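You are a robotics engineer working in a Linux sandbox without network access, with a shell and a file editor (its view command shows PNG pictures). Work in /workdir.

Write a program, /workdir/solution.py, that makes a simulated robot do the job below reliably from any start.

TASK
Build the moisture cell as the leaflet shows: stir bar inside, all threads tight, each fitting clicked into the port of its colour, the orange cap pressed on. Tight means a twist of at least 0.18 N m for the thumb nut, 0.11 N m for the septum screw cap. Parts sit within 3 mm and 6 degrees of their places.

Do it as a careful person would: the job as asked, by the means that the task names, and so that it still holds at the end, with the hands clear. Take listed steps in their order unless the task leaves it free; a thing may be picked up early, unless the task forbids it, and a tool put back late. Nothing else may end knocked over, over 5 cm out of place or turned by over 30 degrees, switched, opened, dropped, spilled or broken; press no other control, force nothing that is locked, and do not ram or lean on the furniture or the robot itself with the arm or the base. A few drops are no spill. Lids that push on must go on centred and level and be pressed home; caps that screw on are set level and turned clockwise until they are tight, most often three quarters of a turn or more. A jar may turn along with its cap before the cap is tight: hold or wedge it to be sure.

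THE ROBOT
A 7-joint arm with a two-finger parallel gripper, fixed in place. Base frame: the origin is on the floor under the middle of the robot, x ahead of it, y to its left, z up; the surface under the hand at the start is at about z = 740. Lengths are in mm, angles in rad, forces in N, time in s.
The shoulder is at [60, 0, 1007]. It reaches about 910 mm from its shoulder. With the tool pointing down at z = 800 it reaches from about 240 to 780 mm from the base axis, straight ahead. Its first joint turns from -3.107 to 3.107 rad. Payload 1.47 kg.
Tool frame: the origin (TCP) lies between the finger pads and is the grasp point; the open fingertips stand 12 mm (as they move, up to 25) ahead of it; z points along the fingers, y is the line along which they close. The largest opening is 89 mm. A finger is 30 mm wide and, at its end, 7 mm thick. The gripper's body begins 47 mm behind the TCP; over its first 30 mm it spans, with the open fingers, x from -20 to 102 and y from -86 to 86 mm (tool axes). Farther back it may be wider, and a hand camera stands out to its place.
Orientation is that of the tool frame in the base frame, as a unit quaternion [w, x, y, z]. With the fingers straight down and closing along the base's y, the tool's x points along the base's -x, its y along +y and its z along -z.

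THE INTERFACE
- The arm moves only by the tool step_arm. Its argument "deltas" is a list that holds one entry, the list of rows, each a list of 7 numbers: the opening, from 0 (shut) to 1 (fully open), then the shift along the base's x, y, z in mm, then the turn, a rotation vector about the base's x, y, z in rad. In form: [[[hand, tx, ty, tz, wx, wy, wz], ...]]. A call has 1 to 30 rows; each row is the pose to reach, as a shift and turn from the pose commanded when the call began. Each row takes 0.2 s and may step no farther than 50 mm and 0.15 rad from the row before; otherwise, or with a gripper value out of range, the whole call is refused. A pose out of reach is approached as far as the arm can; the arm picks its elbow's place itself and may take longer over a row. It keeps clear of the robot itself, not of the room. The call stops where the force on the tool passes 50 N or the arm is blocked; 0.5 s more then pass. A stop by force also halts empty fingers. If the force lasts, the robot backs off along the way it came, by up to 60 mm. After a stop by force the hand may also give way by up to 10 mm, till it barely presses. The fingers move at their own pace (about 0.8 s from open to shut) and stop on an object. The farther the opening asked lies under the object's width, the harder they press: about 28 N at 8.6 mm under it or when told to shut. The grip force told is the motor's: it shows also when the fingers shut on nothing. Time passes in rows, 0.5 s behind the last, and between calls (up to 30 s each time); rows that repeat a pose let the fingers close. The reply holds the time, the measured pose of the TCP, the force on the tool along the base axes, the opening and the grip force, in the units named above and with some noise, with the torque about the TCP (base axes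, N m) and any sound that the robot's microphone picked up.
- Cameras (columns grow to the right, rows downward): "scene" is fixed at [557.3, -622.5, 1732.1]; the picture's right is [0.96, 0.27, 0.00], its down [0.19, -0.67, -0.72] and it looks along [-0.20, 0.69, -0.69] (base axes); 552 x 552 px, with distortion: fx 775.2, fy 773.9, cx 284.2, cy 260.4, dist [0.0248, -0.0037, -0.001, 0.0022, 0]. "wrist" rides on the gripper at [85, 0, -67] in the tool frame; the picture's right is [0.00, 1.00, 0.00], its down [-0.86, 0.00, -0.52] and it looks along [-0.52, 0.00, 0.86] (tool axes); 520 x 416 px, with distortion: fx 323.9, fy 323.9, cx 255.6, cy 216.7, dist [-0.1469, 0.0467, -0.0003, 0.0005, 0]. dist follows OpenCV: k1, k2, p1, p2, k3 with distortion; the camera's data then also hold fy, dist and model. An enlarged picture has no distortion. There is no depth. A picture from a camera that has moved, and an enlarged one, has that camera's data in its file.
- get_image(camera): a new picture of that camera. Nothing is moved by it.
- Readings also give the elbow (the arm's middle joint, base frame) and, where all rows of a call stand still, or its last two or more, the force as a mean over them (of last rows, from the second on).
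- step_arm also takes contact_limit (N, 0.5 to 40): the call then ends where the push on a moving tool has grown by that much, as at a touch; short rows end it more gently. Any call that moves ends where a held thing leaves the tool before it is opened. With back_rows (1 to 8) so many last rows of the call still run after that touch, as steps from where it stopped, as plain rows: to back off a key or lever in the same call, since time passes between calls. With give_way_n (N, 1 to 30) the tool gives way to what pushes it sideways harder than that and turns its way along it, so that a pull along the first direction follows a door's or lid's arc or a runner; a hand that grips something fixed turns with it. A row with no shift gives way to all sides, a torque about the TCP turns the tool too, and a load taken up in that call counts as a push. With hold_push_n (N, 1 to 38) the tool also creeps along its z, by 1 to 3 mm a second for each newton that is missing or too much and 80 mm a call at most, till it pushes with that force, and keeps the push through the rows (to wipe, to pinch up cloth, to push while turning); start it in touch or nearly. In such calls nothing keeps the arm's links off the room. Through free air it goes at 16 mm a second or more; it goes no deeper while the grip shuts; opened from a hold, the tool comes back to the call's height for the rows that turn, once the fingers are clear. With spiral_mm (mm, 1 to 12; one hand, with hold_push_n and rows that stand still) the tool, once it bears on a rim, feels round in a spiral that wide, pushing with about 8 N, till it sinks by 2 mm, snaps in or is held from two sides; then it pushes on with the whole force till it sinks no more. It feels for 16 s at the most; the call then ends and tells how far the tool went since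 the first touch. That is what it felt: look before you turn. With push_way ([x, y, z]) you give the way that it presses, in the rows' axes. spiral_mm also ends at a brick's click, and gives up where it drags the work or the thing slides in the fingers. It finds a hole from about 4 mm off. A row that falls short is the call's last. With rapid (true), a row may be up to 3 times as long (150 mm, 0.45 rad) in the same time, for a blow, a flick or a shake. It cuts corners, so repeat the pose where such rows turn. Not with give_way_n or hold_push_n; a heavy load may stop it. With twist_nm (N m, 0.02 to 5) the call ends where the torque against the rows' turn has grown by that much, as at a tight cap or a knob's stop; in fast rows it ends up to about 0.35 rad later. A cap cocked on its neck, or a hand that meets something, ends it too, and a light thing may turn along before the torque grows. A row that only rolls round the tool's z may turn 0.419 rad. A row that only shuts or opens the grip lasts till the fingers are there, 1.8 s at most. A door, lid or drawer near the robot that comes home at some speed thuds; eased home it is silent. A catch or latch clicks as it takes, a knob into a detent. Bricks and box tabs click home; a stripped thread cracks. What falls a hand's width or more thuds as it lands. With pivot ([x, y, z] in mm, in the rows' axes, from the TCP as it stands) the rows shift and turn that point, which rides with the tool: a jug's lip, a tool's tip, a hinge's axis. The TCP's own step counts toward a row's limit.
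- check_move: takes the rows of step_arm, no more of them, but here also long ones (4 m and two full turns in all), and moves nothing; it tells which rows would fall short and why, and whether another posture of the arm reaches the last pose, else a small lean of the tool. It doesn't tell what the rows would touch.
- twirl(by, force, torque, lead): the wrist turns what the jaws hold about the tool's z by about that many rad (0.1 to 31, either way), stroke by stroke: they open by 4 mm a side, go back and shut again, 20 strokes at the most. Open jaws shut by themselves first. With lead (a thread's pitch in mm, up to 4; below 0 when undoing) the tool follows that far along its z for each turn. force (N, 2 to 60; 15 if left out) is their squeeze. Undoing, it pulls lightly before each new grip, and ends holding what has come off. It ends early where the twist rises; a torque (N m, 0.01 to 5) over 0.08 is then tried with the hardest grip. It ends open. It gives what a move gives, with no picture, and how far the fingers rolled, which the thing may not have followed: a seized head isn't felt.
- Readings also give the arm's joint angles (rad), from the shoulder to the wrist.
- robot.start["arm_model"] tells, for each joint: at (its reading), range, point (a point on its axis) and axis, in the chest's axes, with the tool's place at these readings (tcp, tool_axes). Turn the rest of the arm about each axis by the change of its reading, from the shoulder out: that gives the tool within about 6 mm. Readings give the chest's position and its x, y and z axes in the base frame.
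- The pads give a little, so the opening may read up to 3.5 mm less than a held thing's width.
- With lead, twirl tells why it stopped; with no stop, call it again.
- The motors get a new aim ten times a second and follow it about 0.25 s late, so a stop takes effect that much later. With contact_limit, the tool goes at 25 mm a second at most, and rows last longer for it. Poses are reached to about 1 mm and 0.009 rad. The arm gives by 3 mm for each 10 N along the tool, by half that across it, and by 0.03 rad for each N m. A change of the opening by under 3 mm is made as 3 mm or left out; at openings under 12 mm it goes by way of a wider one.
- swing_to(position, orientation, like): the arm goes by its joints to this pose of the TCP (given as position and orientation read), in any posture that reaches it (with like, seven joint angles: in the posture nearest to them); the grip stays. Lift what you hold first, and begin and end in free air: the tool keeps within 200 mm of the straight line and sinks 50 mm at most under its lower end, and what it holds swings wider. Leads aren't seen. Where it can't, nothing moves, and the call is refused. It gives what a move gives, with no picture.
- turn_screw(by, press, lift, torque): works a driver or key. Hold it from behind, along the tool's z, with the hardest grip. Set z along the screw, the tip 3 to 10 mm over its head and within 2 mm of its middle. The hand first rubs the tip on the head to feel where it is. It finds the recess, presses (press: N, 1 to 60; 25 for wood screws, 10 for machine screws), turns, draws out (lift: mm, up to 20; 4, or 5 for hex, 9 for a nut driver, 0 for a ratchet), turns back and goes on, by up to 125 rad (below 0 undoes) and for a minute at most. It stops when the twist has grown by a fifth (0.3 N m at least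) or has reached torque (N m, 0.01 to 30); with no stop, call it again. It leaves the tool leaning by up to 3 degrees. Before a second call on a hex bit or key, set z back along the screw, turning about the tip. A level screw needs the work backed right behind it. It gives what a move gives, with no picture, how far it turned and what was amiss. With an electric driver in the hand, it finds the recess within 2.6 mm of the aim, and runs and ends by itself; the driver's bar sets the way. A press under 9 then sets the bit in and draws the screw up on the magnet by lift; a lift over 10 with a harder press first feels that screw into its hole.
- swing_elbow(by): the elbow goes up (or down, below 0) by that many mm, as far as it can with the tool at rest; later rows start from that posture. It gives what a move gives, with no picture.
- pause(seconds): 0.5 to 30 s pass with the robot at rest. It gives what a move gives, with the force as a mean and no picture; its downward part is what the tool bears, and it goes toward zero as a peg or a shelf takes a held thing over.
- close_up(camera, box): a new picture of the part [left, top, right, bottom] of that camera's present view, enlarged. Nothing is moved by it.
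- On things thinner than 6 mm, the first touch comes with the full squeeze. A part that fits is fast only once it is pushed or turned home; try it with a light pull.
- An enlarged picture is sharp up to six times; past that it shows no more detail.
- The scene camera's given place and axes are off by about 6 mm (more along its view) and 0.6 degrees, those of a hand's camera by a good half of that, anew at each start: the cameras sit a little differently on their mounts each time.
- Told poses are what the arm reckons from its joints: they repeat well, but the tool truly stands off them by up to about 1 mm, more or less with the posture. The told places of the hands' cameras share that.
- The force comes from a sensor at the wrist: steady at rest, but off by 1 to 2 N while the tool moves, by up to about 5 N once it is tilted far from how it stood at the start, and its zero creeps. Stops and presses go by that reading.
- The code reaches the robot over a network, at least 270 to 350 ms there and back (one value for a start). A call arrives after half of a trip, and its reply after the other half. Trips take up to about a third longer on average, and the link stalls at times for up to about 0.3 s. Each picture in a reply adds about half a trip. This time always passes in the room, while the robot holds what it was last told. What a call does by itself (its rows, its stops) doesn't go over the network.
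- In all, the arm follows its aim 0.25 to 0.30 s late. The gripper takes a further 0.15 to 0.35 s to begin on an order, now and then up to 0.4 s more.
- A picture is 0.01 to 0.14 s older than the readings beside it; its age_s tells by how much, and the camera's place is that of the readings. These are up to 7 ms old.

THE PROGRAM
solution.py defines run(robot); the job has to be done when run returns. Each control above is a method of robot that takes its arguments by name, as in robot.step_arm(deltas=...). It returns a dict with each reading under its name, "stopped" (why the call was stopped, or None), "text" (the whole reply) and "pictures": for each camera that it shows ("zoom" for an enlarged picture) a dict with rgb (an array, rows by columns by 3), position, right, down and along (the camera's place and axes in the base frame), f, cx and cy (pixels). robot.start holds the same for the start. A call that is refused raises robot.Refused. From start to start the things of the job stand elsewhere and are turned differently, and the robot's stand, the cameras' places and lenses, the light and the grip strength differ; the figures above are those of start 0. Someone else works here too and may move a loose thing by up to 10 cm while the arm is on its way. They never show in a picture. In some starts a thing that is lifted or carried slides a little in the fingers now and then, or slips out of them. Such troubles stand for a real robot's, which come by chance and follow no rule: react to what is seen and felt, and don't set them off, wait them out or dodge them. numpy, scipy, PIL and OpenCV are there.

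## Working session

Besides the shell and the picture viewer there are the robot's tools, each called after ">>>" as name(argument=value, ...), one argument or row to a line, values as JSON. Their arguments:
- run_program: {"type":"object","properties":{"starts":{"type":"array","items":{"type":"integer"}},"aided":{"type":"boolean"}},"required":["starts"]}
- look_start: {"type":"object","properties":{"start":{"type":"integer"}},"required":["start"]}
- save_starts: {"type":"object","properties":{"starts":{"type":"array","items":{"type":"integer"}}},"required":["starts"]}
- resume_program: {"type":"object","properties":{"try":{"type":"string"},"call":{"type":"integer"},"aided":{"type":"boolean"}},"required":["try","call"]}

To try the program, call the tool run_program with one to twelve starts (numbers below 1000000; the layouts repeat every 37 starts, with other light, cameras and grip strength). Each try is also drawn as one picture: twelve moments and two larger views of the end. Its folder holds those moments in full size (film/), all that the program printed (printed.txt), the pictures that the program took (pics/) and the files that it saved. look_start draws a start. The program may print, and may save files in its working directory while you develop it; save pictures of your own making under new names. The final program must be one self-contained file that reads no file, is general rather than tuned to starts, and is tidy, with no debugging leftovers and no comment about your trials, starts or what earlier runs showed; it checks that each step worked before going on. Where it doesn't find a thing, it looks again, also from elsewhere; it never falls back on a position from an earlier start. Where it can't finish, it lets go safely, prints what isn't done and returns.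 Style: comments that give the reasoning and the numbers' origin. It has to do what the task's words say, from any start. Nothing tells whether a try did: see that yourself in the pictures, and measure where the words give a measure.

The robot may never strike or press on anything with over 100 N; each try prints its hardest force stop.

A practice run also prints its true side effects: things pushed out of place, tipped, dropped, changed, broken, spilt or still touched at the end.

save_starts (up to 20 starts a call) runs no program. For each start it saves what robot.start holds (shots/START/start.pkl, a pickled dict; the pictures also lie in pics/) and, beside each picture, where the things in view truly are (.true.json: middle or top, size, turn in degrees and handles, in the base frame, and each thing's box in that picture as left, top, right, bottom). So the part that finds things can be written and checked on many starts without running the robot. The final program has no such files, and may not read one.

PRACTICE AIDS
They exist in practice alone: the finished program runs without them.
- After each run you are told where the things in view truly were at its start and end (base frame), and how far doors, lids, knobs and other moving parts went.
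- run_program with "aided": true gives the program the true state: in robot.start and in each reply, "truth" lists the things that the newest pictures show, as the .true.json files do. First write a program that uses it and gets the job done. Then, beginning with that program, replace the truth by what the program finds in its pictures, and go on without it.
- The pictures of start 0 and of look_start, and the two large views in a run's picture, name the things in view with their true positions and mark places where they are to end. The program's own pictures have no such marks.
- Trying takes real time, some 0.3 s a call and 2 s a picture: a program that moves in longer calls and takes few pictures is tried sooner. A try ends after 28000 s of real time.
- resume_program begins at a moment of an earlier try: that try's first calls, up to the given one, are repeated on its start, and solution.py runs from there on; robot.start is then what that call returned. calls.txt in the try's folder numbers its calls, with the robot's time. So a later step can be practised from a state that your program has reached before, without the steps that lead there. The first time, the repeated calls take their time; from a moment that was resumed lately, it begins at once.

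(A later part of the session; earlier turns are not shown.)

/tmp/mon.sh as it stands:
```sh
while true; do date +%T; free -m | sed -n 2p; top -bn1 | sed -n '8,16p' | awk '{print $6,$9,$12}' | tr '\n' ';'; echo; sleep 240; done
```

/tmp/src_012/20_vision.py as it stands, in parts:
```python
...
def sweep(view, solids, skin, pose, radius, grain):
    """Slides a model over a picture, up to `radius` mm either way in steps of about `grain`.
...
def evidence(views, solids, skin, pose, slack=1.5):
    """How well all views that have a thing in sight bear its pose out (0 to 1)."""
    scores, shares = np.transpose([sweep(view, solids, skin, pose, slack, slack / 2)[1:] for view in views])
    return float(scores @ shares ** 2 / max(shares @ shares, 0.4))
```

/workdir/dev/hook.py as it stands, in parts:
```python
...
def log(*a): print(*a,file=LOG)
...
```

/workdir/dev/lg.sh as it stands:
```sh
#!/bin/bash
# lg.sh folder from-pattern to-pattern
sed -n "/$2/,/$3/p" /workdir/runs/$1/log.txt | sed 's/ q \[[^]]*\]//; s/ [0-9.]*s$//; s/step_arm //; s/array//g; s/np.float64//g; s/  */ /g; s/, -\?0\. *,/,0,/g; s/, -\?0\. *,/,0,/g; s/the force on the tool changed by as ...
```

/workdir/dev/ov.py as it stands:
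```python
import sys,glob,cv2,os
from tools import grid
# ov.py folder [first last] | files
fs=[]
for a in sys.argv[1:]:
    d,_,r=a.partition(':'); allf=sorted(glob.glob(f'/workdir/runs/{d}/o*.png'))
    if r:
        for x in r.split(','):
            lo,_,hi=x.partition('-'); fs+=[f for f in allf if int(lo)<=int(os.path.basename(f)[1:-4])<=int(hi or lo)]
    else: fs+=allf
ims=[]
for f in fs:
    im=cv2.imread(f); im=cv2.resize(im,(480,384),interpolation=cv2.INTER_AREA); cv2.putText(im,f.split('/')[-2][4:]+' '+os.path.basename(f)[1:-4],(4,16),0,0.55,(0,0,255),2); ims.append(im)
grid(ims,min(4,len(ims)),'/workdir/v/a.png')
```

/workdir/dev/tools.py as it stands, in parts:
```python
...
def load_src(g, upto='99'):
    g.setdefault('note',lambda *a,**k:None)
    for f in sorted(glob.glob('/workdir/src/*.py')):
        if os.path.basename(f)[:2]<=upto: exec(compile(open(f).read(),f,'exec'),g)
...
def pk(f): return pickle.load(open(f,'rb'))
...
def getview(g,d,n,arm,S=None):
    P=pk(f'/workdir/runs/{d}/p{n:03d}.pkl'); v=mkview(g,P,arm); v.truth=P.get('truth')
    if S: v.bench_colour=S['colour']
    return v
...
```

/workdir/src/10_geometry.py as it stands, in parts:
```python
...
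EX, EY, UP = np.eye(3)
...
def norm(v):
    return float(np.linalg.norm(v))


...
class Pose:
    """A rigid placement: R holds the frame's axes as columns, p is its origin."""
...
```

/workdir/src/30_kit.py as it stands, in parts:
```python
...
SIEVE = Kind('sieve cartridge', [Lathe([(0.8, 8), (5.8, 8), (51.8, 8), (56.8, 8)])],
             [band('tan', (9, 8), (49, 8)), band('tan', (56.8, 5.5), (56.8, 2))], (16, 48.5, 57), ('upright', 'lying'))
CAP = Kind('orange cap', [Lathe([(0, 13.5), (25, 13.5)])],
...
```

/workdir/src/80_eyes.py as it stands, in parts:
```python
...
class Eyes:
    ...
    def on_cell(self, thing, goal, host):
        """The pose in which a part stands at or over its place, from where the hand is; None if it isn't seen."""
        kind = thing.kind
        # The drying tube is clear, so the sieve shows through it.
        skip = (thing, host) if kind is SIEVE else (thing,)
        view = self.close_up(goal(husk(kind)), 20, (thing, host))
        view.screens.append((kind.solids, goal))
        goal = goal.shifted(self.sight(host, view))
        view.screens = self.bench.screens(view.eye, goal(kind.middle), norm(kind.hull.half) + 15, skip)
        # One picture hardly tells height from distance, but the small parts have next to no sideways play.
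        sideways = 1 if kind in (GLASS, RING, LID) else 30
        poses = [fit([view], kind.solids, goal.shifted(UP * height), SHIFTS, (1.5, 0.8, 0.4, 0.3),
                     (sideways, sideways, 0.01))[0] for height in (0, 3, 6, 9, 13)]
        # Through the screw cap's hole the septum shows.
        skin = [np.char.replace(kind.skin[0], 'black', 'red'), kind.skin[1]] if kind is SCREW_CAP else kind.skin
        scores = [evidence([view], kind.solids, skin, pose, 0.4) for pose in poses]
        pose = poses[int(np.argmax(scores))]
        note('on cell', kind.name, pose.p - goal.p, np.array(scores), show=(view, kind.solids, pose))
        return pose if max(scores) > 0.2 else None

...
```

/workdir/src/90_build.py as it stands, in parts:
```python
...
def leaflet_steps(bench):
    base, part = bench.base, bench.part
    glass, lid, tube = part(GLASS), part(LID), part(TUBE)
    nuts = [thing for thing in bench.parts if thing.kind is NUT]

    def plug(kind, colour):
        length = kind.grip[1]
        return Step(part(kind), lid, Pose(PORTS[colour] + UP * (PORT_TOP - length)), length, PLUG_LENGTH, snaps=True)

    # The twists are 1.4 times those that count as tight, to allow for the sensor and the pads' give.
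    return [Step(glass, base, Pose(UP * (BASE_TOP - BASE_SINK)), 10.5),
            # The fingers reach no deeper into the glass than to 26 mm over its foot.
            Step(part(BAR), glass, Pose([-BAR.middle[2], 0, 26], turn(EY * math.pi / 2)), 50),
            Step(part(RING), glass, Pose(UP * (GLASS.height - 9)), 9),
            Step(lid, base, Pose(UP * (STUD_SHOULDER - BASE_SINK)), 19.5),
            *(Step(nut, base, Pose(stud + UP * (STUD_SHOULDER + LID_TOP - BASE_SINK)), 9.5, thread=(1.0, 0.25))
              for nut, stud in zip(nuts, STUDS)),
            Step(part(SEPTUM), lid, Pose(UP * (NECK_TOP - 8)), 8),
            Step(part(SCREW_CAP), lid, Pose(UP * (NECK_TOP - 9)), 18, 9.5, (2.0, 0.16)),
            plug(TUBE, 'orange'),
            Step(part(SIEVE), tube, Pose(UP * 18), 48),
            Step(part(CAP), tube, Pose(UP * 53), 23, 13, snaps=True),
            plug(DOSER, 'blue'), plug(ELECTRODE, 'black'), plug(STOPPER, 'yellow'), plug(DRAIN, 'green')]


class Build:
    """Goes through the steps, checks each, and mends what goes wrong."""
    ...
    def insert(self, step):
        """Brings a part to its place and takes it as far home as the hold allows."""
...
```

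```bash
cd /workdir; pkill -f mon.sh; sed -n '4,12p' /tmp/mon.txt | cut -c1-200; for s in 0 2 3 4 7 10; do echo "== $s $(tail -1 runs/014_start$s/log.txt)"; grep "^# \(touch\|pushed\|spiral\|on cell\|TROUBLE\|DONE\|GAVE\|park\)" runs/014_start$s/log.txt | sed -n '/DONE septum screw/,$p' | sed 's/  */ /g; s/^# //' | awk '/^on cell/{sub(/on cell [a-z ]*/,"see ")} {printf "%s | ", $0} /^DONE/{print ""}' | sed 's/touch \([-0-9.]*\) \[[^]]*\]/t\1/g' | cut -c1-900; done
```

```text
13:41:18
Mem:            3984        1182        2688          13         338        2801
19404 0.0 process_a+;0 0.0 kthreadd;0 0.0 pool_work+;0 0.0 kworker/R+;0 0.0 kworker/R+;0 0.0 kworker/R+;0 0.0 kworker/R+;0 0.0 kworker/R+;0 0.0 kworker/0+;
13:45:18
Mem:            3984        1183        2678          13         348        2801
24204 4.9 python3.13;19396 0.0 process_a+;0 0.0 kthreadd;0 0.0 pool_work+;0 0.0 kworker/R+;0 0.0 kworker/R+;0 0.0 kworker/R+;0 0.0 kworker/R+;0 0.0 kworker/R+;
13:49:18
Mem:            3984        1182        2683          13         344        2801
194948 5.0 python3.13;18956 0.0 process_a+;0 0.0 kthreadd;0 0.0 pool_work+;0 0.0 kworker/R+;0 0.0 kworker/R+;0 0.0 kworker/R+;0 0.0 kworker/R+;0 0.0 kworker/R+;
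== 0 END 2451.0416176319122
DONE septum screw cap | 
t11.72 | pushed 2.32 [ 0.9 0.6 17.9 0.4 0.36 0.01] heard: snap | see [-0.01 0.14 -0.09] [0.43 0.43 0.21 0.11 0.09] | DONE drying tube | 
t3.93 | pushed 2.83 [-0.2 -0.1 7.2 -0.04 0. 0.01]  | spiral 2.43 [-0.7 -1.3 -0.4 -0.14 0.02 0. ]  | t2.33 | pushed 1.23 [-0.9 -1.9 7.4 -0.18 0.09 0. ]  | t44.67 | pushed 43.67 [ 0. 0.4 6.9 0.14 0. -0.01]  | spiral 43.45 [ 0.3 -0.1 1.3 0.01 -0.01 0. ]  | t43.35 | pushed 42.25 [ 0.2 0.1 6.9 0.2 -0.02 -0.01]  | t44.02 | pushed 42.72 [ 0.1 -0.2 7.8 0.1 0.01 0. ]  | spiral 42.94 [-0.2 0.1 -0.3 0. -0.03 0. ]  | t43.04 | pushed 41.64 [ 0.5 0.6 7.4 0.11 -0.02 -0.01]  | TROUBLE the sieve cartridge does not go in | t49.52 | spiral 6.46 [-1.4 -2.1 -0.9 -0.09 0.08 -0.01]  | t3.15 | pushed 2.05 [ 0. -0.8 9.1 0. 0.06 0. ]  | t-0.05 | see [-0.01 -0. 2.68] [0.2 0.2 0.14 0.15 0.11] | see [0. 0.04 2.15] [0.11 0.11 0.06 0.04 0.02] | see [ 0.02 -0.01 2.42] [0.12 0.11 0.06 0.06 0.02] | GAVE UP the sieve cartridge stands 3 mm over its seat | DONE sieve cartridge | 
t5.43 | pushed 5.43 [ 0.8 0.9 22.6 -0.01 0.03 0.02] heard: snap | see [-0.01 -0.03 3.97] [0.62 0.67 0.67 0.35 0.22] | see [0.01 0.01 3.79] [0.52 0.7 0.7 0.32 0.17] | see [ 0.02 -0. 4.04] [0.5 0.69 0.69 0.68 0.21] | TROUBLE the orange cap stands 4 mm over its seat | pushed 6.3 [ 0.5 -0.5 45.1 -0.03 -0.04 0.01]  | see [-0. -0.02 3.73] [0.69 0.69 0.69 0.67 0.3 ] | see [0.01 0. 4. ] [0.41 0.69 0.69 0.52 0.22] | see [-0.01 0. 4.16] [0.4 0.69 0.69 0.68 0.22] | GAVE UP the orange cap stands 4 mm over its seat | DONE orange cap | 
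t13.1 | pushed 2.7 [-1.3 -1.4 19. -0. 0.02 0. ] heard: snap | see [-0.03 -0.01 0.23] [0.09 0.09 0.05 0.03 0.01] | see [-0.05 0. 0.46] [0.56 0.38 0.18 0.09 0.06] | DONE dosing tip | 
t1.2 | pushed 2.6 [-0.3 0.1 23.7 0.01 -0.11 -0.02] heard: snap | see [ 0. -0.01 0.4 ] [0.44 0.42 0.18 0.11 0.22] | DONE electrode | 
park port stopper | t14.33 | pushed 6.53 [-0.3 -0.4 25.3 0.54 -0.01 -0.02]  | pushed 2.9 [ 1.1 1. 24. 0.04 -0.1 0. ] heard: snap | see [-0.01 -0.06 0.37] [0.54 0.54 0.32 0.16 0.08] | DONE port stopper | 
t12.65 | pushed 2.25 [ 2.8 1.9 22.1 0.12 -0.09 0. ] heard: snap | see [ 0.06 -0.07 0.87] [0.43 0.43 0.25 0.13 0.07] | DONE drain tube | 
== 2 END 2441.658718109131
DONE septum screw cap | 
park drying tube | t13.86 | pushed 3.66 [ 3.1 0.7 6.6 -0.08 -0.36 0.04] heard: snap | see [-0. -0.02 -0.65] [0.42 0.29 0.19 0.16 0.08] | DONE drying tube | 
t3.03 | pushed 1.83 [-0.4 1. 7.3 -0.04 -0.01 0.01]  | spiral 2.42 [-0.4 -0.6 -0.4 -0.03 0.03 0.01]  | t1.92 | pushed 1.02 [-0.4 -0.5 7.5 -0.03 0.06 0.01]  | t3.18 | pushed 2.08 [-0.3 -0.1 7.6 -0.03 0.03 -0.01]  | spiral 2.08 [ 0.1 -2.9 0.4 -0.11 0.01 0.01]  | t1.98 | pushed 0.98 [ 0.8 -1.1 7.3 -0.02 -0.02 0. ]  | t2.19 | pushed 1.19 [ 0.2 0.3 7. 0.05 -0.02 0.02]  | spiral 1.4 [ 0.1 -1.8 -0.5 -0.09 0. -0.01]  | t1.1 | pushed -0.0 [-0.5 -1.5 7.1 -0.11 0.01 0. ]  | see [-0.02 0.02 2.87] [0.19 0.2 0.13 0.13 0.07] | see [0. 0.07 3.27] [0.1 0.19 0.14 0.11 0.06] | see [-0.06 -0. 1.97] [0.23 0.23 0.14 0.12 0.06] | DONE sieve cartridge | 
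t5.8 | pushed 5.5 [ 0.9 0.5 22.9 0.03 -0.04 0.01] heard: snap | see [ 0.01 -0.01 3.95] [0.66 0.66 0.66 0.66 0.21] | see [-0.01 0.02 3.77] [0.61 0.69 0.69 0.68 0.21] | see [-0. 0.02 3.82] [0.7 0.7 0.7 0.28 0.17] | TROUBLE the orange cap stands 4 mm over its seat | pushed 6.69 [-0.1 -0.7 44.4 -0.13 0.02 0.02]  | see [0.02 0. 4.27] [0.65 0.65 0.65 0.65 0.28] | see [ 0. -0.06 4.18] [0.69 0.7 0.7 0.7 0.24] | see [-0. 0. 4.27] [0.58 0.65 0.65 0.65 0.24] | GAVE UP the orange cap stands 4 mm over its seat | DONE orange cap | 
t13.53 | pushed 2.53 [-0.2 -0.1 12.3 0.04 -0.05 0. ] heard: snap | see [ 0. -0. 0.48] [0.09 0.09 0.06 0.03 0.02] | see [-0. -0.06 0.5 ] [0.48 0.26 0.19 0.07 0.05] | DONE dosing tip | 
t11.89 | pushed 1.69 [ 0.7 0.2 24.7 0.03 0.06 0.01] heard: snap | see [0.02 0.05 0.11] [0.42 0.4 0.16 0.08 0.16] | DONE electrode | 
park port stopper | t14.17 | pushed 2.27 [ 2.4 2.9 16.4 0.5 -0.14 -0.08] heard: snap | see [-0. -0.04 0.38] [0.48 0.47 0.21 0.09 0.04] | DONE port stopper | 
t1.36 | pushed 2.46 [-1.1 -1.7 24.3 -0.01 0.02 0.02] heard: snap | see [-0.01 0. 0.84] [0.39 0.39 0.25 0.16 0.1 ] | DONE drain tube | 
== 3 END 1751.6359786987305
DONE septum screw cap | 
t12.76 | pushed 3.16 [ 2.2 1.8 16.3 0.36 0.18 -0.08] heard: snap | see [-0.06 -0.04 -0.2 ] [0.41 0.3 0.21 0.15 0.1 ] | DONE drying tube | 
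t2.43 | pushed 1.23 [-0.2 -0.1 8. -0.03 0.02 0. ]  | spiral 1.53 [-2.2 -1.5 0.6 -0.14 0.17 -0.01]  | t1.23 | pushed 0.13 [-0.6 0. 9. 0.01 0.03 -0.01]  | see [0.05 0.04 2.53] [0.27 0.28 0.18 0.15 0.1 ] | see [0. 0.01 2.34] [0.2 0.2 0.1 0.06 0.02] | see [-0.01 0.11 2.93] [0.11 0.2 0.14 0.1 0.04] | DONE sieve cartridge | 
t5.05 | pushed 6.25 [-0.1 -0.2 25. -0.08 0.01 0.01] heard: snap | see [-0.04 -0.01 3.64] [0.69 0.69 0.69 0.4 0.17] | see [0. 0. 3.74] [0.44 0.65 0.65 0.27 0.15] | see [-0.05 0.01 3.71] [0.37 0.71 0.71 0.3 0.18] | TROUBLE the orange cap stands 4 mm over its seat | pushed 5.88 [-0.6 -1. 45.6 0. 0. 0. ]  | see [-0.03 0. 3.6 ] [0.64 0.65 0.65 0.61 0.24] | see [-0. -0. 2.98] [0.65 0.63 0.63 0.57 0.27] | see [-0.06 -0. 3.82] [0.42 0.71 0.71 0.36 0.27] | GAVE UP the orange cap stands 3 mm over its seat | DONE orange cap | 
t1.7 | pushed 3.0 [ 0.1 -0.3 12.4 0.01 0. 0. ] heard: snap | see [0.01 0. 0.6 ] [0.45 0.45 0.19 0.14 0.08] | DONE dosing tip | 
t12.74 | pushed 2.34 [-1. -0.2 22.8 0.11 -0.12 0.01] heard: snap | see [-0.01 -0.04 0.32] [0.24 0.26 0.17 0.13 0.1 ] | DONE electrode | 
t14.73 | spiral 8.5 [-0.6 -0.6 -2. -0.12 0.03 -0.01]  | t6.82 | pushed 2.82 [ 1.1 0.2 15.5 0.31 -0.08 -0.05] heard: snap | see [-0. -0.08 0.33] [0.53 0.35 0.2 0.08 0.04] | DONE port stopper | 
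t1.32 | pushed 2.42 [-0.3 -0.7 18.9 0.03 -0.03 -0.01] heard: snap | see [-0.04 0.03 0.8 ] [0.36 0.36 0.23 0.14 0.09] | DONE drain tube | 
== 4 END 2108.3541622161865
DONE septum screw cap | 
t14.86 | spiral 8.4 [-1.2 -1.8 -2. -0.08 0.06 -0.04]  | t7.82 | pushed 3.82 [ 1.8 0.6 9.7 -0.11 -0.2 0.05] heard: snap | see [-0. 0.1 0.3] [0.45 0.32 0.18 0.14 0.08] | DONE drying tube | 
t2.98 | pushed 1.78 [-0.2 -0.8 9.2 -0.07 0.07 -0.01]  | spiral 0.98 [-0.7 -1.9 -0.7 -0.14 0.07 0. ]  | t1.28 | pushed 0.18 [-0.2 -0.9 7.2 -0.12 0.04 0. ]  | see [-0.01 0.03 2.72] [0.19 0.19 0.12 0.11 0.11] | see [0.01 0.02 2.27] [0.16 0.16 0.08 0.07 0.03] | see [0.05 0. 2.14] [0.14 0.14 0.08 0.08 0.03] | TROUBLE the sieve cartridge is not at its place | see [0.06 0. 2.17] [0.14 0.14 0.08 0.08 0.02] | see [0. 0.02 2.55] [0.14 0.15 0.08 0.09 0.04] | see [0. 0.02 2.87] [0.08 0.15 0.11 0.09 0.04] | GAVE UP the sieve cartridge was not found | DONE sieve cartridge | 
t5.76 | pushed 6.36 [ 0.9 0.5 17.9 -0.01 -0.02 0.01] heard: snap | see [-0.01 -0. 3.99] [0.67 0.67 0.67 0.67 0.24] | see [0.01 0.01 4.86] [0.67 0.69 0.69 0.7 0.22] | see [0.04 0.01 4.54] [0.72 0.72 0.72 0.72 0.22] | TROUBLE the orange cap stands 4 mm over its seat | pushed 8.05 [ 0.2 0.9 44.5 -0.02 0.03 0. ]  | see [-0.01 0.01 3.77] [0.69 0.69 0.69 0.69 0.23] | see [ 0. -0.03 4.3 ] [0.37 0.67 0.67 0.67 0.27] | see [-0.02 -0. 4.92] [0.39 0.68 0.68 0.69 0.25] | GAVE UP the orange cap stands 4 mm over its seat | DONE orange cap | 
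t1.64 | pushed 2.34 [-2.1 0.3 24.9 0.07 -0.09 -0.01] heard: snap | see [0.01 0.01 0.59] [0.57 0.51 0.25 0.13 0.06] | DONE dosing tip | 
t12.9 | pushed 2.8 [ 0. 0.8 21. 0.13 -0.04 -0.01] heard: snap | see [0.02 0.07 0.17] [0.41 0.4 0.16 0.11 0.15] | DONE electrode | 
t14.55 | pushed 6.75 [ 0. 0.2 25.9 0.59 0.16 0.07]  | pushed 4.35 [ 0.8 0.9 26. 0.02 0.01 0.01] heard: snap | see [-0. -0.03 0.64] [0.61 0.62 0.36 0.2 0.13] | DONE port stopper | 
t1.47 | pushed 2.27 [ 0.4 -0.7 24.5 -0.03 0.02 0.04] heard: snap | see [-0.05 0.05 1.26] [0.39 0.39 0.23 0.14 0.07] | DONE drain tube | 
== 7 END 2150.978865146637
DONE septum screw cap | 
park drying tube | t13.64 | pushed 3.54 [ 2.4 2.5 11.5 0.38 0.1 -0.09] heard: snap | see [-0. 0.11 0.55] [0.43 0.34 0.19 0.15 0.1 ] | DONE drying tube | 
t2.83 | pushed 1.73 [ 0. -0.1 9. -0.04 -0.01 0. ]  | spiral 2.84 [-0.7 -0.4 -1. -0.04 -0.03 0.03]  | t1.83 | pushed 0.73 [-0.6 -0.6 7.4 0. 0.03 -0.01]  | t2.15 | pushed 0.95 [-1.4 -1.2 6.8 -0.04 0.05 0.02]  | spiral 1.36 [-2.3 -1.3 -0.7 0.01 0.11 0.01]  | t0.36 | see [ 0.04 -0. 1.96] [0.16 0.16 0.11 0.11 0.1 ] | see [0.05 0.03 2.68] [0.23 0.23 0.12 0.12 0.04] | see [-0. -0.02 2.81] [0.12 0.22 0.14 0.12 0.07] | TROUBLE the sieve cartridge stands 3 mm over its seat | t3.23 | pushed 1.93 [ 0. -0.8 9.2 -0.02 0.04 0. ]  | spiral 1.74 [-1.7 -1. -0.3 0.02 0.15 -0.01]  | t1.74 | pushed 0.64 [-1.7 -1.2 7.6 0.04 0.16 -0.01]  | see [-0.01 0.01 2.15] [0.17 0.17 0.09 0.09 0.07] | see [0.01 0.01 2.43] [0.25 0.25 0.13 0.13 0.04] | see [-0. -0.02 2.5 ] [0.17 0.25 0.14 0.14 0.09] | DONE sieve cartridge | 
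t5.63 | pushed 6.53 [ 0.3 0.2 19.3 -0.04 0.01 -0.02] heard: snap | see [0. 0. 3.99] [0.63 0.63 0.63 0.63 0.19] | see [0. 0.01 3.79] [0.71 0.72 0.72 0.23 0.19] | see [-0.01 -0.02 3.64] [0.61 0.68 0.68 0.25 0.17] | TROUBLE the orange cap stands 4 mm over its seat | pushed 6.24 [-0.4 -0.4 45.6 -0.22 0.05 0.01]  | see [-0.01 0. 4.11] [0.63 0.63 0.63 0.56 0.28] | see [-0.03 -0.02 3.97] [0.47 0.69 0.69 0.69 0.3 ] | see [-0.01 0. 3.66] [0.61 0.68 0.68 0.35 0.3 ] | GAVE UP the orange cap stands 4 mm over its seat | DONE orange cap | 
t13.48 | pushed 2.58 [-1. 0.1 22.2 0.2 -0.03 0.01] heard: snap | see [-0.04 -0. 0.69] [0.59 0.59 0.26 0.13 0.06] | DONE dosing tip | 
t13.57 | pushed 2.67 [-0.3 -0.8 24.9 0.03 0.01 0. ] heard: snap | see [-0.01 -0.05 -0.22] [0.46 0.46 0.16 0.1 0.13] | DONE electrode | 
t13.26 | pushed 6.76 [ 0.9 -0.4 25.5 0.42 -0.14 -0.01]  | pushed 2.84 [-0.2 0.6 26.8 0.09 -0.06 0.01] heard: snap | see [ 0.02 -0.01 0.77] [0.52 0.52 0.3 0.16 0.09] | DONE port stopper | 
t13.07 | pushed 2.27 [ 2.8 1.9 20.2 0.12 -0.03 0.01] heard: snap | see [-0.01 0.01 0.79] [0.41 0.41 0.23 0.16 0.08] | DONE drain tube | 
== 10 END 1958.460953950882
DONE septum screw cap | 
t9.21 | pushed 2.51 [ 1.5 1.6 7.3 0.15 0. -0.03] heard: snap | see [-0. 0.07 0.22] [0.36 0.27 0.13 0.09 0.06] | DONE drying tube | 
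t3.21 | pushed 2.01 [-0.1 0. 7. 0.06 0. 0. ]  | spiral 2.22 [-2.2 -1.3 -0.3 -0.02 0.15 -0.01]  | t2.32 | pushed 1.12 [-0.3 -1. 9. -0.06 0. -0.01]  | t2.59 | pushed 1.39 [-0.4 -0.4 6.6 -0.03 -0.04 0. ]  | spiral 2.78 [-1.8 -1.5 -1.1 -0.01 0.1 0. ]  | t0.79 | see [-0.03 0.02 2.09] [0.11 0.11 0.09 0.08 0.05] | see [-0. 0.09 3.15] [0.14 0.2 0.14 0.1 0.03] | see [0.04 0.03 1.59] [0.17 0.17 0.09 0.07 0.03] | TROUBLE the sieve cartridge is not at its place | see [0.03 0.02 1.58] [0.18 0.18 0.09 0.08 0.03] | see [-0. 0.09 2.96] [0.14 0.2 0.14 0.1 0.03] | see [-0.01 0.01 2.62] [0.07 0.08 0.04 0.04 0.01] | GAVE UP the sieve cartridge was not found | DONE sieve cartridge | 
t6.0 | pushed 6.9 [ 1.8 0.4 17.2 -0.01 -0.04 0. ] heard: snap | see [-0.01 0.03 4.07] [0.61 0.64 0.64 0.6 0.19] | see [-0.02 0. 4.16] [0.38 0.67 0.67 0.67 0.21] | see [-0.04 -0.07 4.04] [0.46 0.69 0.69 0.67 0.2 ] | TROUBLE the orange cap stands 4 mm over its seat | pushed 6.67 [ 0.4 0. 45.1 -0.05 0.1 0.02]  | see [ 0.1 -0.02 3.59] [0.72 0.72 0.72 0.71 0.24] | see [-0. -0.05 4.93] [0.39 0.7 0.7 0.71 0.24] | see [ 0.06 -0.03 4.27] [0.41 0.68 0.68 0.66 0.27] | GAVE UP the orange cap stands 4 mm over its seat | DONE orange cap | 
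t1.52 | pushed 2.62 [ 0.1 0.6 24.7 0.02 -0.08 0. ] heard: snap | see [0.04 0.02 0.27] [0.54 0.54 0.21 0.18 0.09] | DONE dosing tip | 
t1.71 | pushed 2.81 [ 0.9 -0.3 18.5 0.04 -0.01 0. ] heard: snap | see [-0.01 -0.03 0.32] [0.22 0.22 0.14 0.11 0.08] | DONE electrode | 
t14.6 | pushed 3.5 [ 4.2 2. 17.3 0.47 -0.3 -0.06] heard: snap | see [-0. 0.05 0.09] [0.66 0.4 0.18 0.12 0.05] | DONE port stopper | 
t1.38 | pushed 2.08 [-0.9 -0.5 25.2 -0.01 0.03 0. ] heard: snap | see [ 0.04 -0.05 1.01] [0.31 0.31 0.18 0.13 0.06] | DONE drain tube | 
```

```bash
cd /workdir && grep -B7 -A4 "TROUBLE the arm was stopped" runs/014_start4/log.txt | sed 's/array//g; s/np.float64//g; s/  */ /g' | cut -c1-300; grep -h "^truth" runs/014_start*/log.txt | grep -i "sieve\|cap" | cut -c1-150; dev/lg.sh 014_start0 "plan electrode" "DONE electrode" | tail -22 | cut -c1-220; cd dev; a=""; for s in 0 2 3 4 7 10; do n=$(grep -B3 "on cell sieve" ../runs/014_start$s/log.txt | grep close_up | head -2 | cut -d' ' -f1 | tr '\n' ',' | sed 's/,$//'); a="$a 014_start$s:$n"; done; python ov.py $a
```

```text
54 step_arm (7, ([ 0.29, -0. , -0. , -30.82, 0. , 0. , 0. ]), {'contact_limit': 4.0}) t 112.7 p [167.1, 672.0, 771.1] F [0.2, -0.3, 0.4] T [0.03, 0.02, 0.01] w 25.6 0.0 3.6s
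55 step_arm (1, ([ 0.29, -0.38, -0.2 , -0. , 0. , 0. , 0. ]), {}) t 113.7 p [166.1, 671.6, 771.3] F [0.0, -0.3, 0.2] T [0.05, -0.01, 0.01] w 25.6 0.2 1.6s
56 step_arm (2, ([0., 0., 0., 0., 0., 0., 0.]), {}) t 115.6 p [166.2, 671.5, 771.2] F [0.06, -0.31, 0.12] T [0.05, 0.02, 0.01] w 10.8 27.9 3.1s
57 close_up None
# in hand [-0.13 0.8 -1.02] [ 0. 0. -0.] 0.87
58 step_arm (1, ([ 0., 0., 0., 30., 0., 0., 0.]), {}) t 117.6 p [166.7, 672.6, 801.7] F [0.1, -0.6, 0.3] T [0.09, 0.0, -0.01] w 10.8 1.2 3.6s
59 swing_to {} t 118.7 p [166.3, 671.8, 801.3] F [0.0, -0.3, -0.1] T [0.04, -0.01, 0.0] w 0.0 22.7 q [1.431, 0.916, -0.028, 1.155, 0.023, 1.061, 1.695] dq 0.76 stopped: the held thing left the tool; the commanded pose is now the measured one 2.9s
# TROUBLE the arm was stopped on its way
60 step_arm (2, ([0., 0., 0., 0., 0., 0., 0.]), {}) t 119.9 p [166.3, 671.7, 801.3] F [0.0, -0.33, 0.05] T [0.07, -0.01, 0.0] w 0.0 23.0 2.4s
61 step_arm (2, ([1., 0., 0., 0., 0., 0., 0.]), {}) t 122.2 p [166.3, 671.7, 801.3] F [0.0, -0.36, 0.14] T [0.04, -0.02, 0.0] w 88.8 0.1 3.9s
62 swing_to {} t 124.2 p [161.5, 654.0, 920.7] F [0.7, -0.3, -0.2] T [0.05, 0.08, 0.03] w 88.8 0.0 q [1.41, 0.496, 0.009, 1.593, -0.01, 0.777, 0.862] dq 0.02 2.6s
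63 swing_to {} t 126.2 p [146.4, 595.6, 1014.1] F [0.9, 0.4, -0.6] T [-0.01, 0.08, 0.07] w 88.8 0.0 q [1.333, 0.08, 0.094, 2.028, -0.017, 0.492, 0.012] dq 0.09 4.7s
truth [('septum screw cap', array([-394.46,  -82.05,    9.97]), 0)]
truth [('sieve cartridge', array([ -1.35,  28.41, 161.97]), 1)]
truth [('drying tube cap', array([ -1.35,  28.41, 181.97]), 0)]
truth [('septum screw cap', array([-466.07, -197.61,    9.74]), 0)]
truth [('sieve cartridge', array([ -1.47,  29.31, 161.74]), 1)]
truth [('drying tube cap', array([ -0.77,  28.6 , 181.74]), 1)]
truth [('septum screw cap', array([-341.34, -202.33,   10.06]), 0)]
truth [('sieve cartridge', array([ -1.82,  29.45, 162.06]), 1)]
truth [('drying tube cap', array([ -0.41,  28.03, 182.06]), 1)]
truth [('septum screw cap', array([-298.94, -226.29,   10.55]), 0)]
truth [('sieve cartridge', array([ -1.45,  29.22, 162.55]), 0)]
truth [('drying tube cap', array([ -0.74,  28.51, 182.55]), 0)]
truth [('septum screw cap', array([-170.72, -128.27,   10.33]), 0)]
truth [('sieve cartridge', array([ -1.61,  27.88, 162.33]), 1)]
truth [('drying tube cap', array([ -1.61,  27.88, 182.33]), 0)]
truth [('septum screw cap', array([ 11.87, -91.94,   9.92]), 0)]
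truth [('sieve cartridge', array([  0.5 ,  29.68, 161.92]), 1)]
truth [('drying tube cap', array([  0.5 ,  28.26, 181.92]), 0)]
347 (1, ([ 0. , -1.01, 0.08, -11.3 ,0,0, 0. ]), {}) t 626.4 p [360.1, 397.5, 963.6] F [-0.5, -0.1, -0.6] T [0.01, -0.09, 0.0] w 15.6 28.3
348 (1, ([ 0. , -0.28, -0.09,0,0,0, 0. ]), {}) t 627.5 p [360.2, 397.6, 964.0] F [-0.5, 0.0, -0.6] T [0.0, -0.08, 0.0] w 15.6 27.5
349 (1, ([ 0. , -0.22, -0.15, -0.13,0,0, 0. ]), {}) t 628.6 p [358.9, 397.4, 963.6] F [-0.5, 0.1, -0.7] T [-0.01, -0.08, 0.0] w 15.6 27.3
350 (1, ([ 0. , 0.16, -0.06,0,0,0, 0. ]), {}) t 629.8 p [359.0, 397.4, 963.7] F [-0.5, 0.1, -0.7] T [-0.01, -0.09, 0.0] w 15.6 28.4
351 (8, ([ 0.,0,0, -36.,0,0, 0.]), {'cl': 4.0}) t 632.3 p [359.8, 397.3, 927.3] F [-0.4, -0.1, -0.5] T [0.02, -0.07, 0.0] w 15.6 28.1
352 (1, ([ 0. , 0.09, -0.12, 0.3 ,0,0, -0.01]), {}) t 633.4 p [360.0, 397.5, 928.0] F [-0.5, -0.3, -0.9] T [0.05, -0.08, 0.0] w 15.6 28.0
353 (9, ([ 0. ,0,0, -21.4,0,0, 0. ]), {'cl': 4.0}) t 636.2 p [359.9, 397.5, 909.8] F [-0.2, 0.3, -0.2] T [-0.01, -0.08, -0.01] w 15.6 28.0 stopped in row 9: LIMIT; the commanded pose now lies on the row's line, as far al
# touch 1.2 [ 0.3 0.6 0.7 -0.06 0. -0.01]
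354 (2, ([ 0. , -0.89, -1.02, -4.64, -0.01,0, -0. ]), {}) t 637.5 p [359.8, 397.3, 909.6] F [-0.7, 0.0, 6.9] T [-0.04, -0.05, 0.0] w 15.6 28.1
355 (2, ([ 0. , -1.19, -1.11, -4.84, -0.01, 0.01, 0. ]), {}) t 638.7 p [360.0, 397.4, 909.6] F [0.6, 1.0, 11.2] T [-0.01, -0.11, 0.0] w 15.6 28.6
356 (2, ([ 0. , -0.49, -0.76, -4.33, -0.01,0, -0. ]), {}) t 640.1 p [359.8, 397.7, 909.5] F [-0.4, 0.2, 19.0] T [-0.06, -0.03, -0.01] w 15.6 28.4
357 (2, ([ 0. , -1.03, -1.08, -4.77, -0.01, 0.01, -0. ]), {}) t 641.4 p [360.0, 397.9, 908.7] F [-0.8, -0.2, 22.8] T [0.06, -0.19, -0.02] w 15.6 27.5 heard: snap
# pushed 2.6 [-0.3 0.1 23.7 0.01 -0.11 -0.02] heard: snap
358 (5, ([ 0. , 3.67, 5.08, 18.86, 0.02, -0.02, -0. ]), {}) t 643.3 p [359.7, 398.2, 908.7] F [0.1, -0.9, -2.1] T [0.01, -0.06, 0.0] w 15.6 27.5
359 (2, ([0.29,0,0,0,0,0, 0. ]), {}) t 645.0 p [359.8, 398.3, 910.2] F [-0.15, 0.03, -1.37] T [-0.03, -0.04, 0.0] w 25.7 0.0
360 (3, ([ 0.29,0,0, 75. ,0,0, 0. ]), {}) t 646.5 p [359.4, 398.0, 985.0] F [-0.3, 0.1, -0.8] T [-0.02, -0.05, 0.0] w 25.7 0.1
361 close_up None
# sight lid [-1.07 -0.17 0.11] 0.77
# on cell electrode [ 0. -0.01 0.4 ] [0.44 0.42 0.18 0.11 0.22]
truth [('platinum electrode', ([-27.5 , 7.9 , 121.97]), 0)]
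=== STATE 13 call 361
# DONE electrode
```

View /workdir/v/a.png

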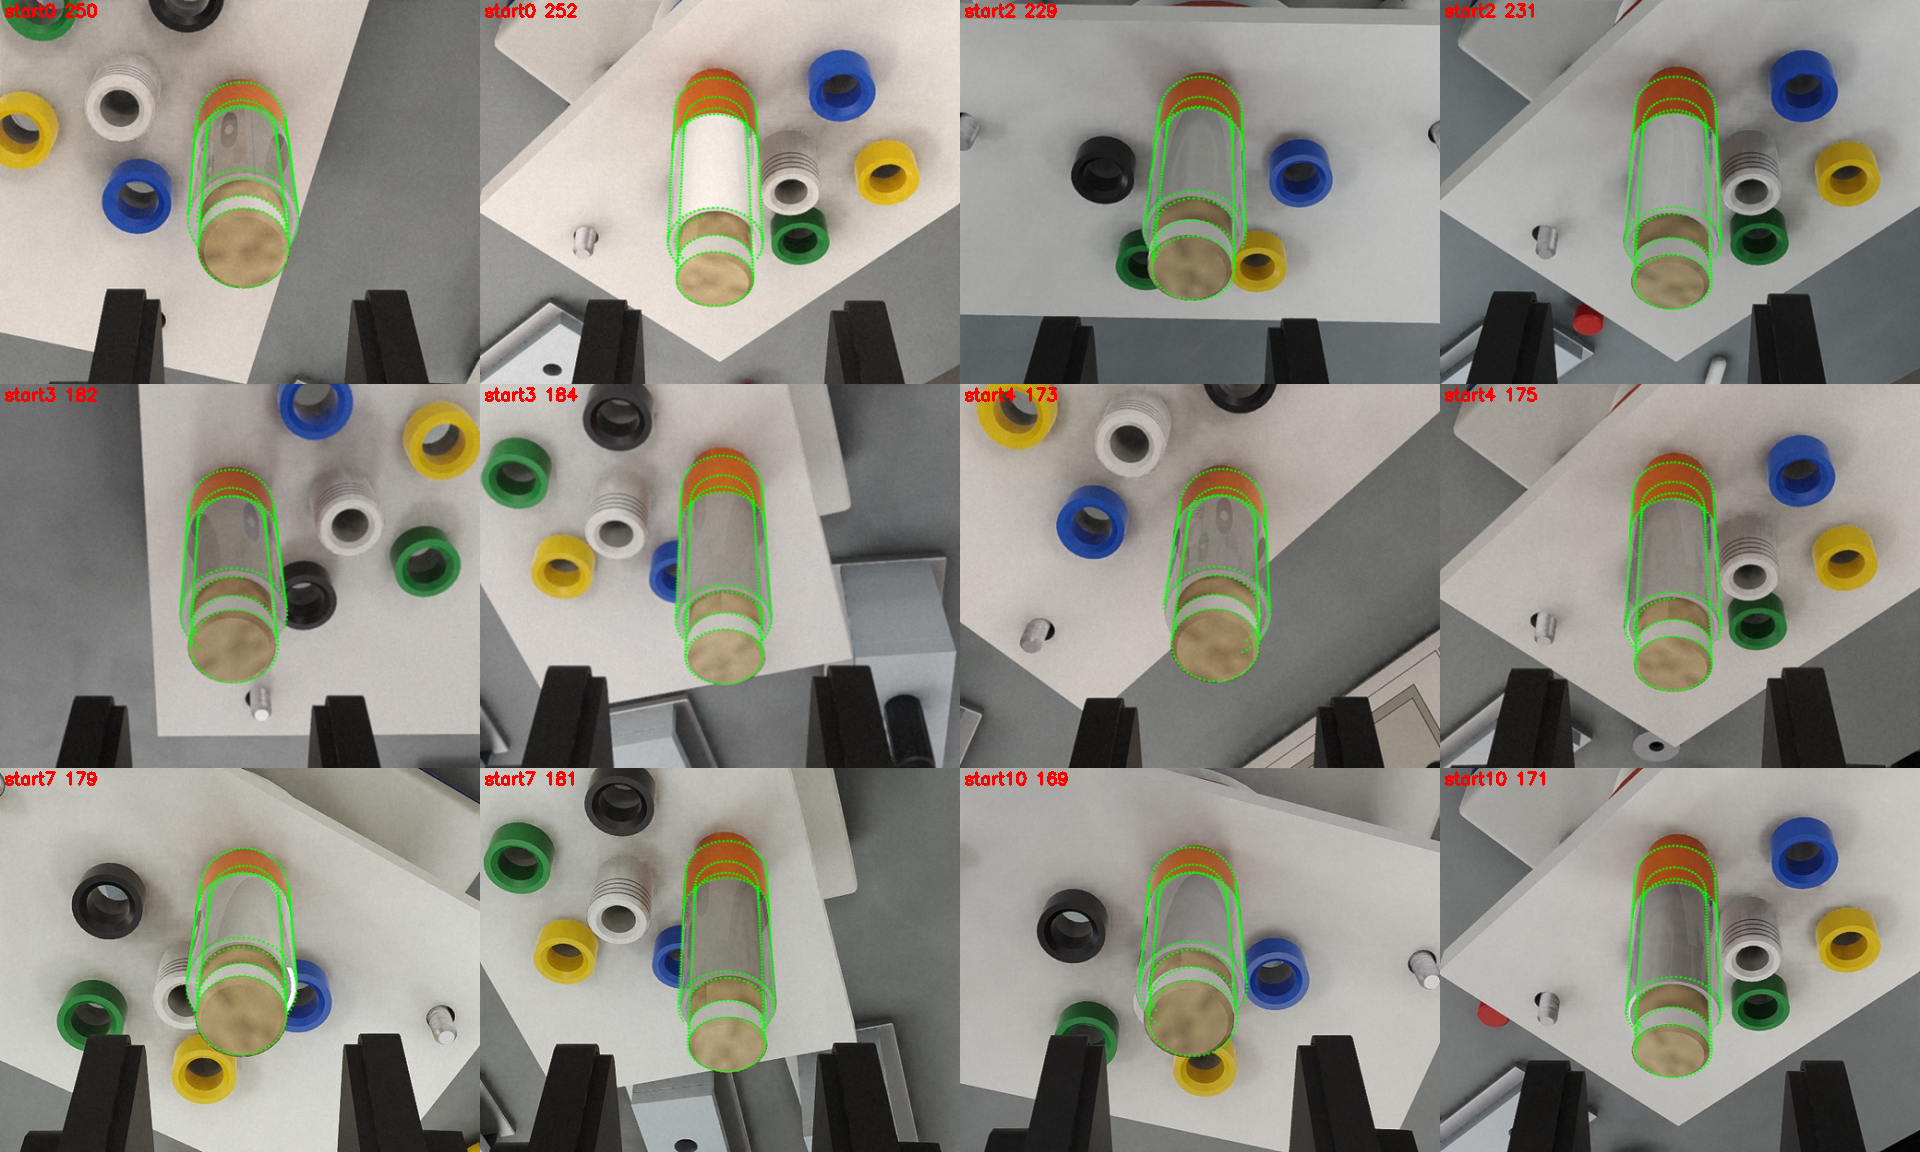

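View /workdir/runs/014_start3/film.png

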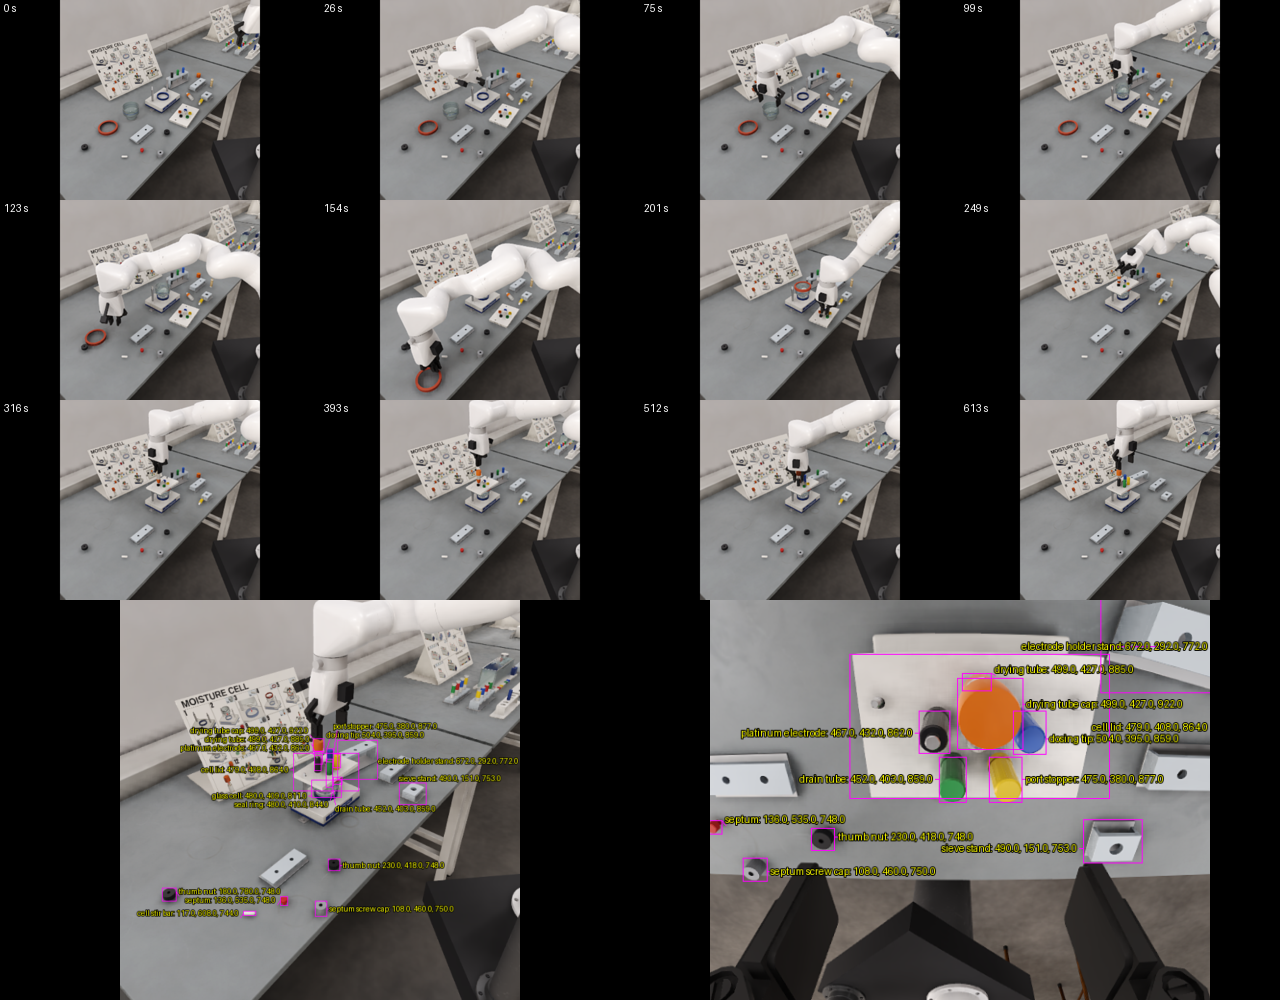

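```bash
cd /workdir && cat > dev/ed.py <<'E'
def sub(f,a,b,n=1):
    p='/workdir/src/'+f; s=open(p).read(); assert s.count(a)>=1,(f,a); assert n!=1 or s.count(a)==1,(f,a,s.count(a)); open(p,'w').write(s.replace(a,b))
def between(f,a,b,new):
    p='/workdir/src/'+f; s=open(p).read(); i=s.index(a); j=s.index(b,i) if b else len(s); open(p,'w').write(s[:i]+new+s[j:])
GEO,VIS,KIT,ARM,BEN,FIN,GRA,EYE,HAN,BUI='10_geometry.py 20_vision.py 30_kit.py 40_arm.py 50_bench.py 60_finding.py 70_grasps.py 80_eyes.py 85_hands.py 90_build.py'.split()
E
cd dev && python - <<'E'
from ed import *
sub(KIT,"(16, 48.5, 57)","(16, 46.5, 57)")
sub(BUI,"Pose(UP * 18), 48)","Pose(UP * 20), 45.5)")
sub(BUI,"Pose(UP * 53), 23, 13, snaps=True)","Pose(UP * 57), 20, 9, snaps=True)")
sub(EYE,'''        # The drying tube is clear, so the sieve shows through it.
        skip = (thing, host) if kind is SIEVE else (thing,)
''','')
sub(EYE,"norm(kind.hull.half) + 15, skip)","norm(kind.hull.half) + 15, (thing,))")
sub(EYE,'''        scores = [evidence([view], kind.solids, skin, pose, 0.4) for pose in poses]
''','''        # Much of a part is hidden once it is built in, so what is in sight has to do.
        scores = [score * min(1, share / 0.2)
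                  for _, score, share in (sweep(view, kind.solids, skin, pose, 0.4, 0.2) for pose in poses)]
''')
E
cat > /tmp/a.py <<'E'
import sys,re; sys.path.insert(0,'/workdir/dev')
from tools import *
load_src(globals())
R_={}
def note(*a,show=None):
    if a[0]=='on cell': R_.setdefault(a[1],[]).append('%.1f/%.2f'%(a[2][2],a[3].max()))
for d in sorted(glob.glob('/workdir/runs/01[24]_start*')):
    d=os.path.basename(d); L=open(f'/workdir/runs/{d}/log.txt').read().splitlines(); n=0; done=0; cnt={}
    for l in L:
        if l[:1].isdigit(): n=int(l.split()[0])
        if l.startswith('# DONE'): done+=1
        if l.startswith('# on cell') and not (d[:3]=='012' and done>7):
            cnt[done]=cnt.get(done,0)+1
            if cnt[done]>3: continue
            S=pk(f'/workdir/runs/{d}/state_{done:02d}.pkl')
            class R: start=S['start']
            B=Build(R); b=B.bench; arm=B.arm; arm.mount=Pose(*S['mount']); b.level=S['level']; B.eyes.bench_colour=S['colour']
            for t,(p,f) in zip([b.base,b.leaflet]+b.stands+b.parts,S['poses']): t.pose=p and Pose(*p)
            st=B.to_do[done]; v=getview(globals(),d,n,arm,S); arm.look=lambda *a:v; st.thing.pose=st.goal
            B.eyes.on_cell(st.thing,st.goal,st.host)
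            # the same picture, asked for the next part, which is not there yet
            if done<14 and done!=0 and cnt[done]==1:
                nx=B.to_do[done+1]; keep=note
                def note(*a,show=None):
                    if a[0]=='on cell': R_.setdefault('absent '+a[1],[]).append('%.1f/%.2f'%(a[2][2],a[3].max()))
                B.eyes.on_cell(nx.thing,nx.goal,nx.host); note=keep
for k,v in R_.items(): print(k,*v)
E
python /tmp/a.py; ls /workdir/runs | grep start1$; ls /workdir/shots/1/pics /workdir/runs/009_start1 | head -40 | tr '\n' ' '
```

```text
glass cell 0.0/0.47 0.3/0.55 -0.5/0.44 0.6/0.51 0.4/0.47 -0.2/0.48 0.4/0.47 0.5/0.46 0.0/0.51 0.2/0.49
seal ring -0.6/0.77 0.7/0.83 0.4/0.80 0.1/0.82 0.2/0.79 0.3/0.83 0.1/0.76 -0.4/0.80 -0.5/0.82 0.2/0.83
absent lid 13.2/0.00 2.3/0.00 9.4/0.00 2.8/0.00 3.4/0.00 -0.2/0.00 8.6/0.00 13.0/0.00 3.0/0.00 13.1/0.00
lid 1.0/0.74 0.6/0.76 1.1/0.73 0.9/0.74 0.0/0.74 0.1/0.76 0.8/0.74 -0.4/0.73 0.7/0.74 -0.9/0.77
absent thumb nut 6.0/0.00 6.0/0.00 6.0/0.00 3.0/0.00 6.0/0.00 6.0/0.00 0.0/0.00 6.0/0.00 3.0/0.00 0.0/0.00
septum 0.3/0.70 0.2/0.71 -0.0/0.68 0.6/0.69
absent septum screw cap 4.1/0.06 3.9/0.06 3.2/0.08 4.5/0.05
septum screw cap 0.5/0.54 0.8/0.53 2.4/0.50 0.7/0.55 0.6/0.54
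absent drying tube -0.2/0.06 13.2/0.03 -0.5/0.03 9.6/0.03
drying tube -0.1/0.43 0.2/0.36 -0.7/0.42 -0.2/0.41 0.3/0.45 0.6/0.43
absent sieve cartridge 8.7/0.00 6.5/0.00 9.0/0.00 13.2/0.00 7.0/0.00 0.9/0.00
sieve cartridge 0.7/0.66 0.1/0.64 0.5/0.65 0.1/0.60 1.2/0.63 -0.4/0.57 1.1/0.57 1.2/0.68 0.1/0.56 0.6/0.67 0.4/0.60 0.9/0.66 0.7/0.67 0.3/0.60 0.7/0.61 -0.0/0.65 0.8/0.64 0.8/0.60
absent orange cap 2.5/0.00 9.7/0.00 13.2/0.00 4.6/0.00 5.1/0.00 1.2/0.00
orange cap 0.0/0.68 -0.2/0.71 0.0/0.69 0.1/0.65 0.2/0.67 0.1/0.69 -0.0/0.66 -0.2/0.69 -0.2/0.70 -0.3/0.69 -0.2/0.65 -0.3/0.71 0.0/0.67 0.1/0.69 -0.0/0.73 -0.0/0.64 -0.2/0.71 0.7/0.69
absent dosing tip -0.8/0.01 -0.4/0.01 0.0/0.00 8.8/0.00 -0.7/0.01 -1.0/0.00
dosing tip 0.2/0.45 0.5/0.66 0.3/0.54 0.5/0.45 0.5/0.57 0.6/0.45 0.6/0.57 0.7/0.59
absent electrode 4.9/0.09 -0.3/0.30 3.0/0.08 -0.4/0.18 -0.1/0.05 -0.4/0.07
electrode 0.4/0.44 0.3/0.67 0.1/0.42 -0.4/0.52 0.2/0.41 -0.2/0.46
absent port stopper -0.6/0.02 -0.9/0.06 -0.7/0.02 -1.0/0.06 -0.9/0.02 -0.8/0.02
port stopper 0.4/0.54 0.1/0.66 0.4/0.48 0.3/0.53 0.6/0.62 0.8/0.52
absent drain tube -0.4/0.01 -0.3/0.01 -0.4/0.00 -0.4/0.01 -0.3/0.02 -2.1/0.01
drain tube 0.9/0.43 1.0/0.31 0.8/0.39 0.8/0.36 1.3/0.39 0.8/0.41
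006_start1
007_start1
008_start1
009_start1
/workdir/runs/009_start1: calls.txt film film.png log.txt p004.pkl p006.pkl p008.pkl p010.pkl p012.pkl p015.pkl p017.pkl p019.pkl p021.pkl p023.pkl pics printed.txt solution.py start.pkl  /workdir/shots/1/pics: 000_scene.json 000_scene.png 000_scene.true.json 000_wrist.json 000_wrist.png 000_wrist.true.json 
```

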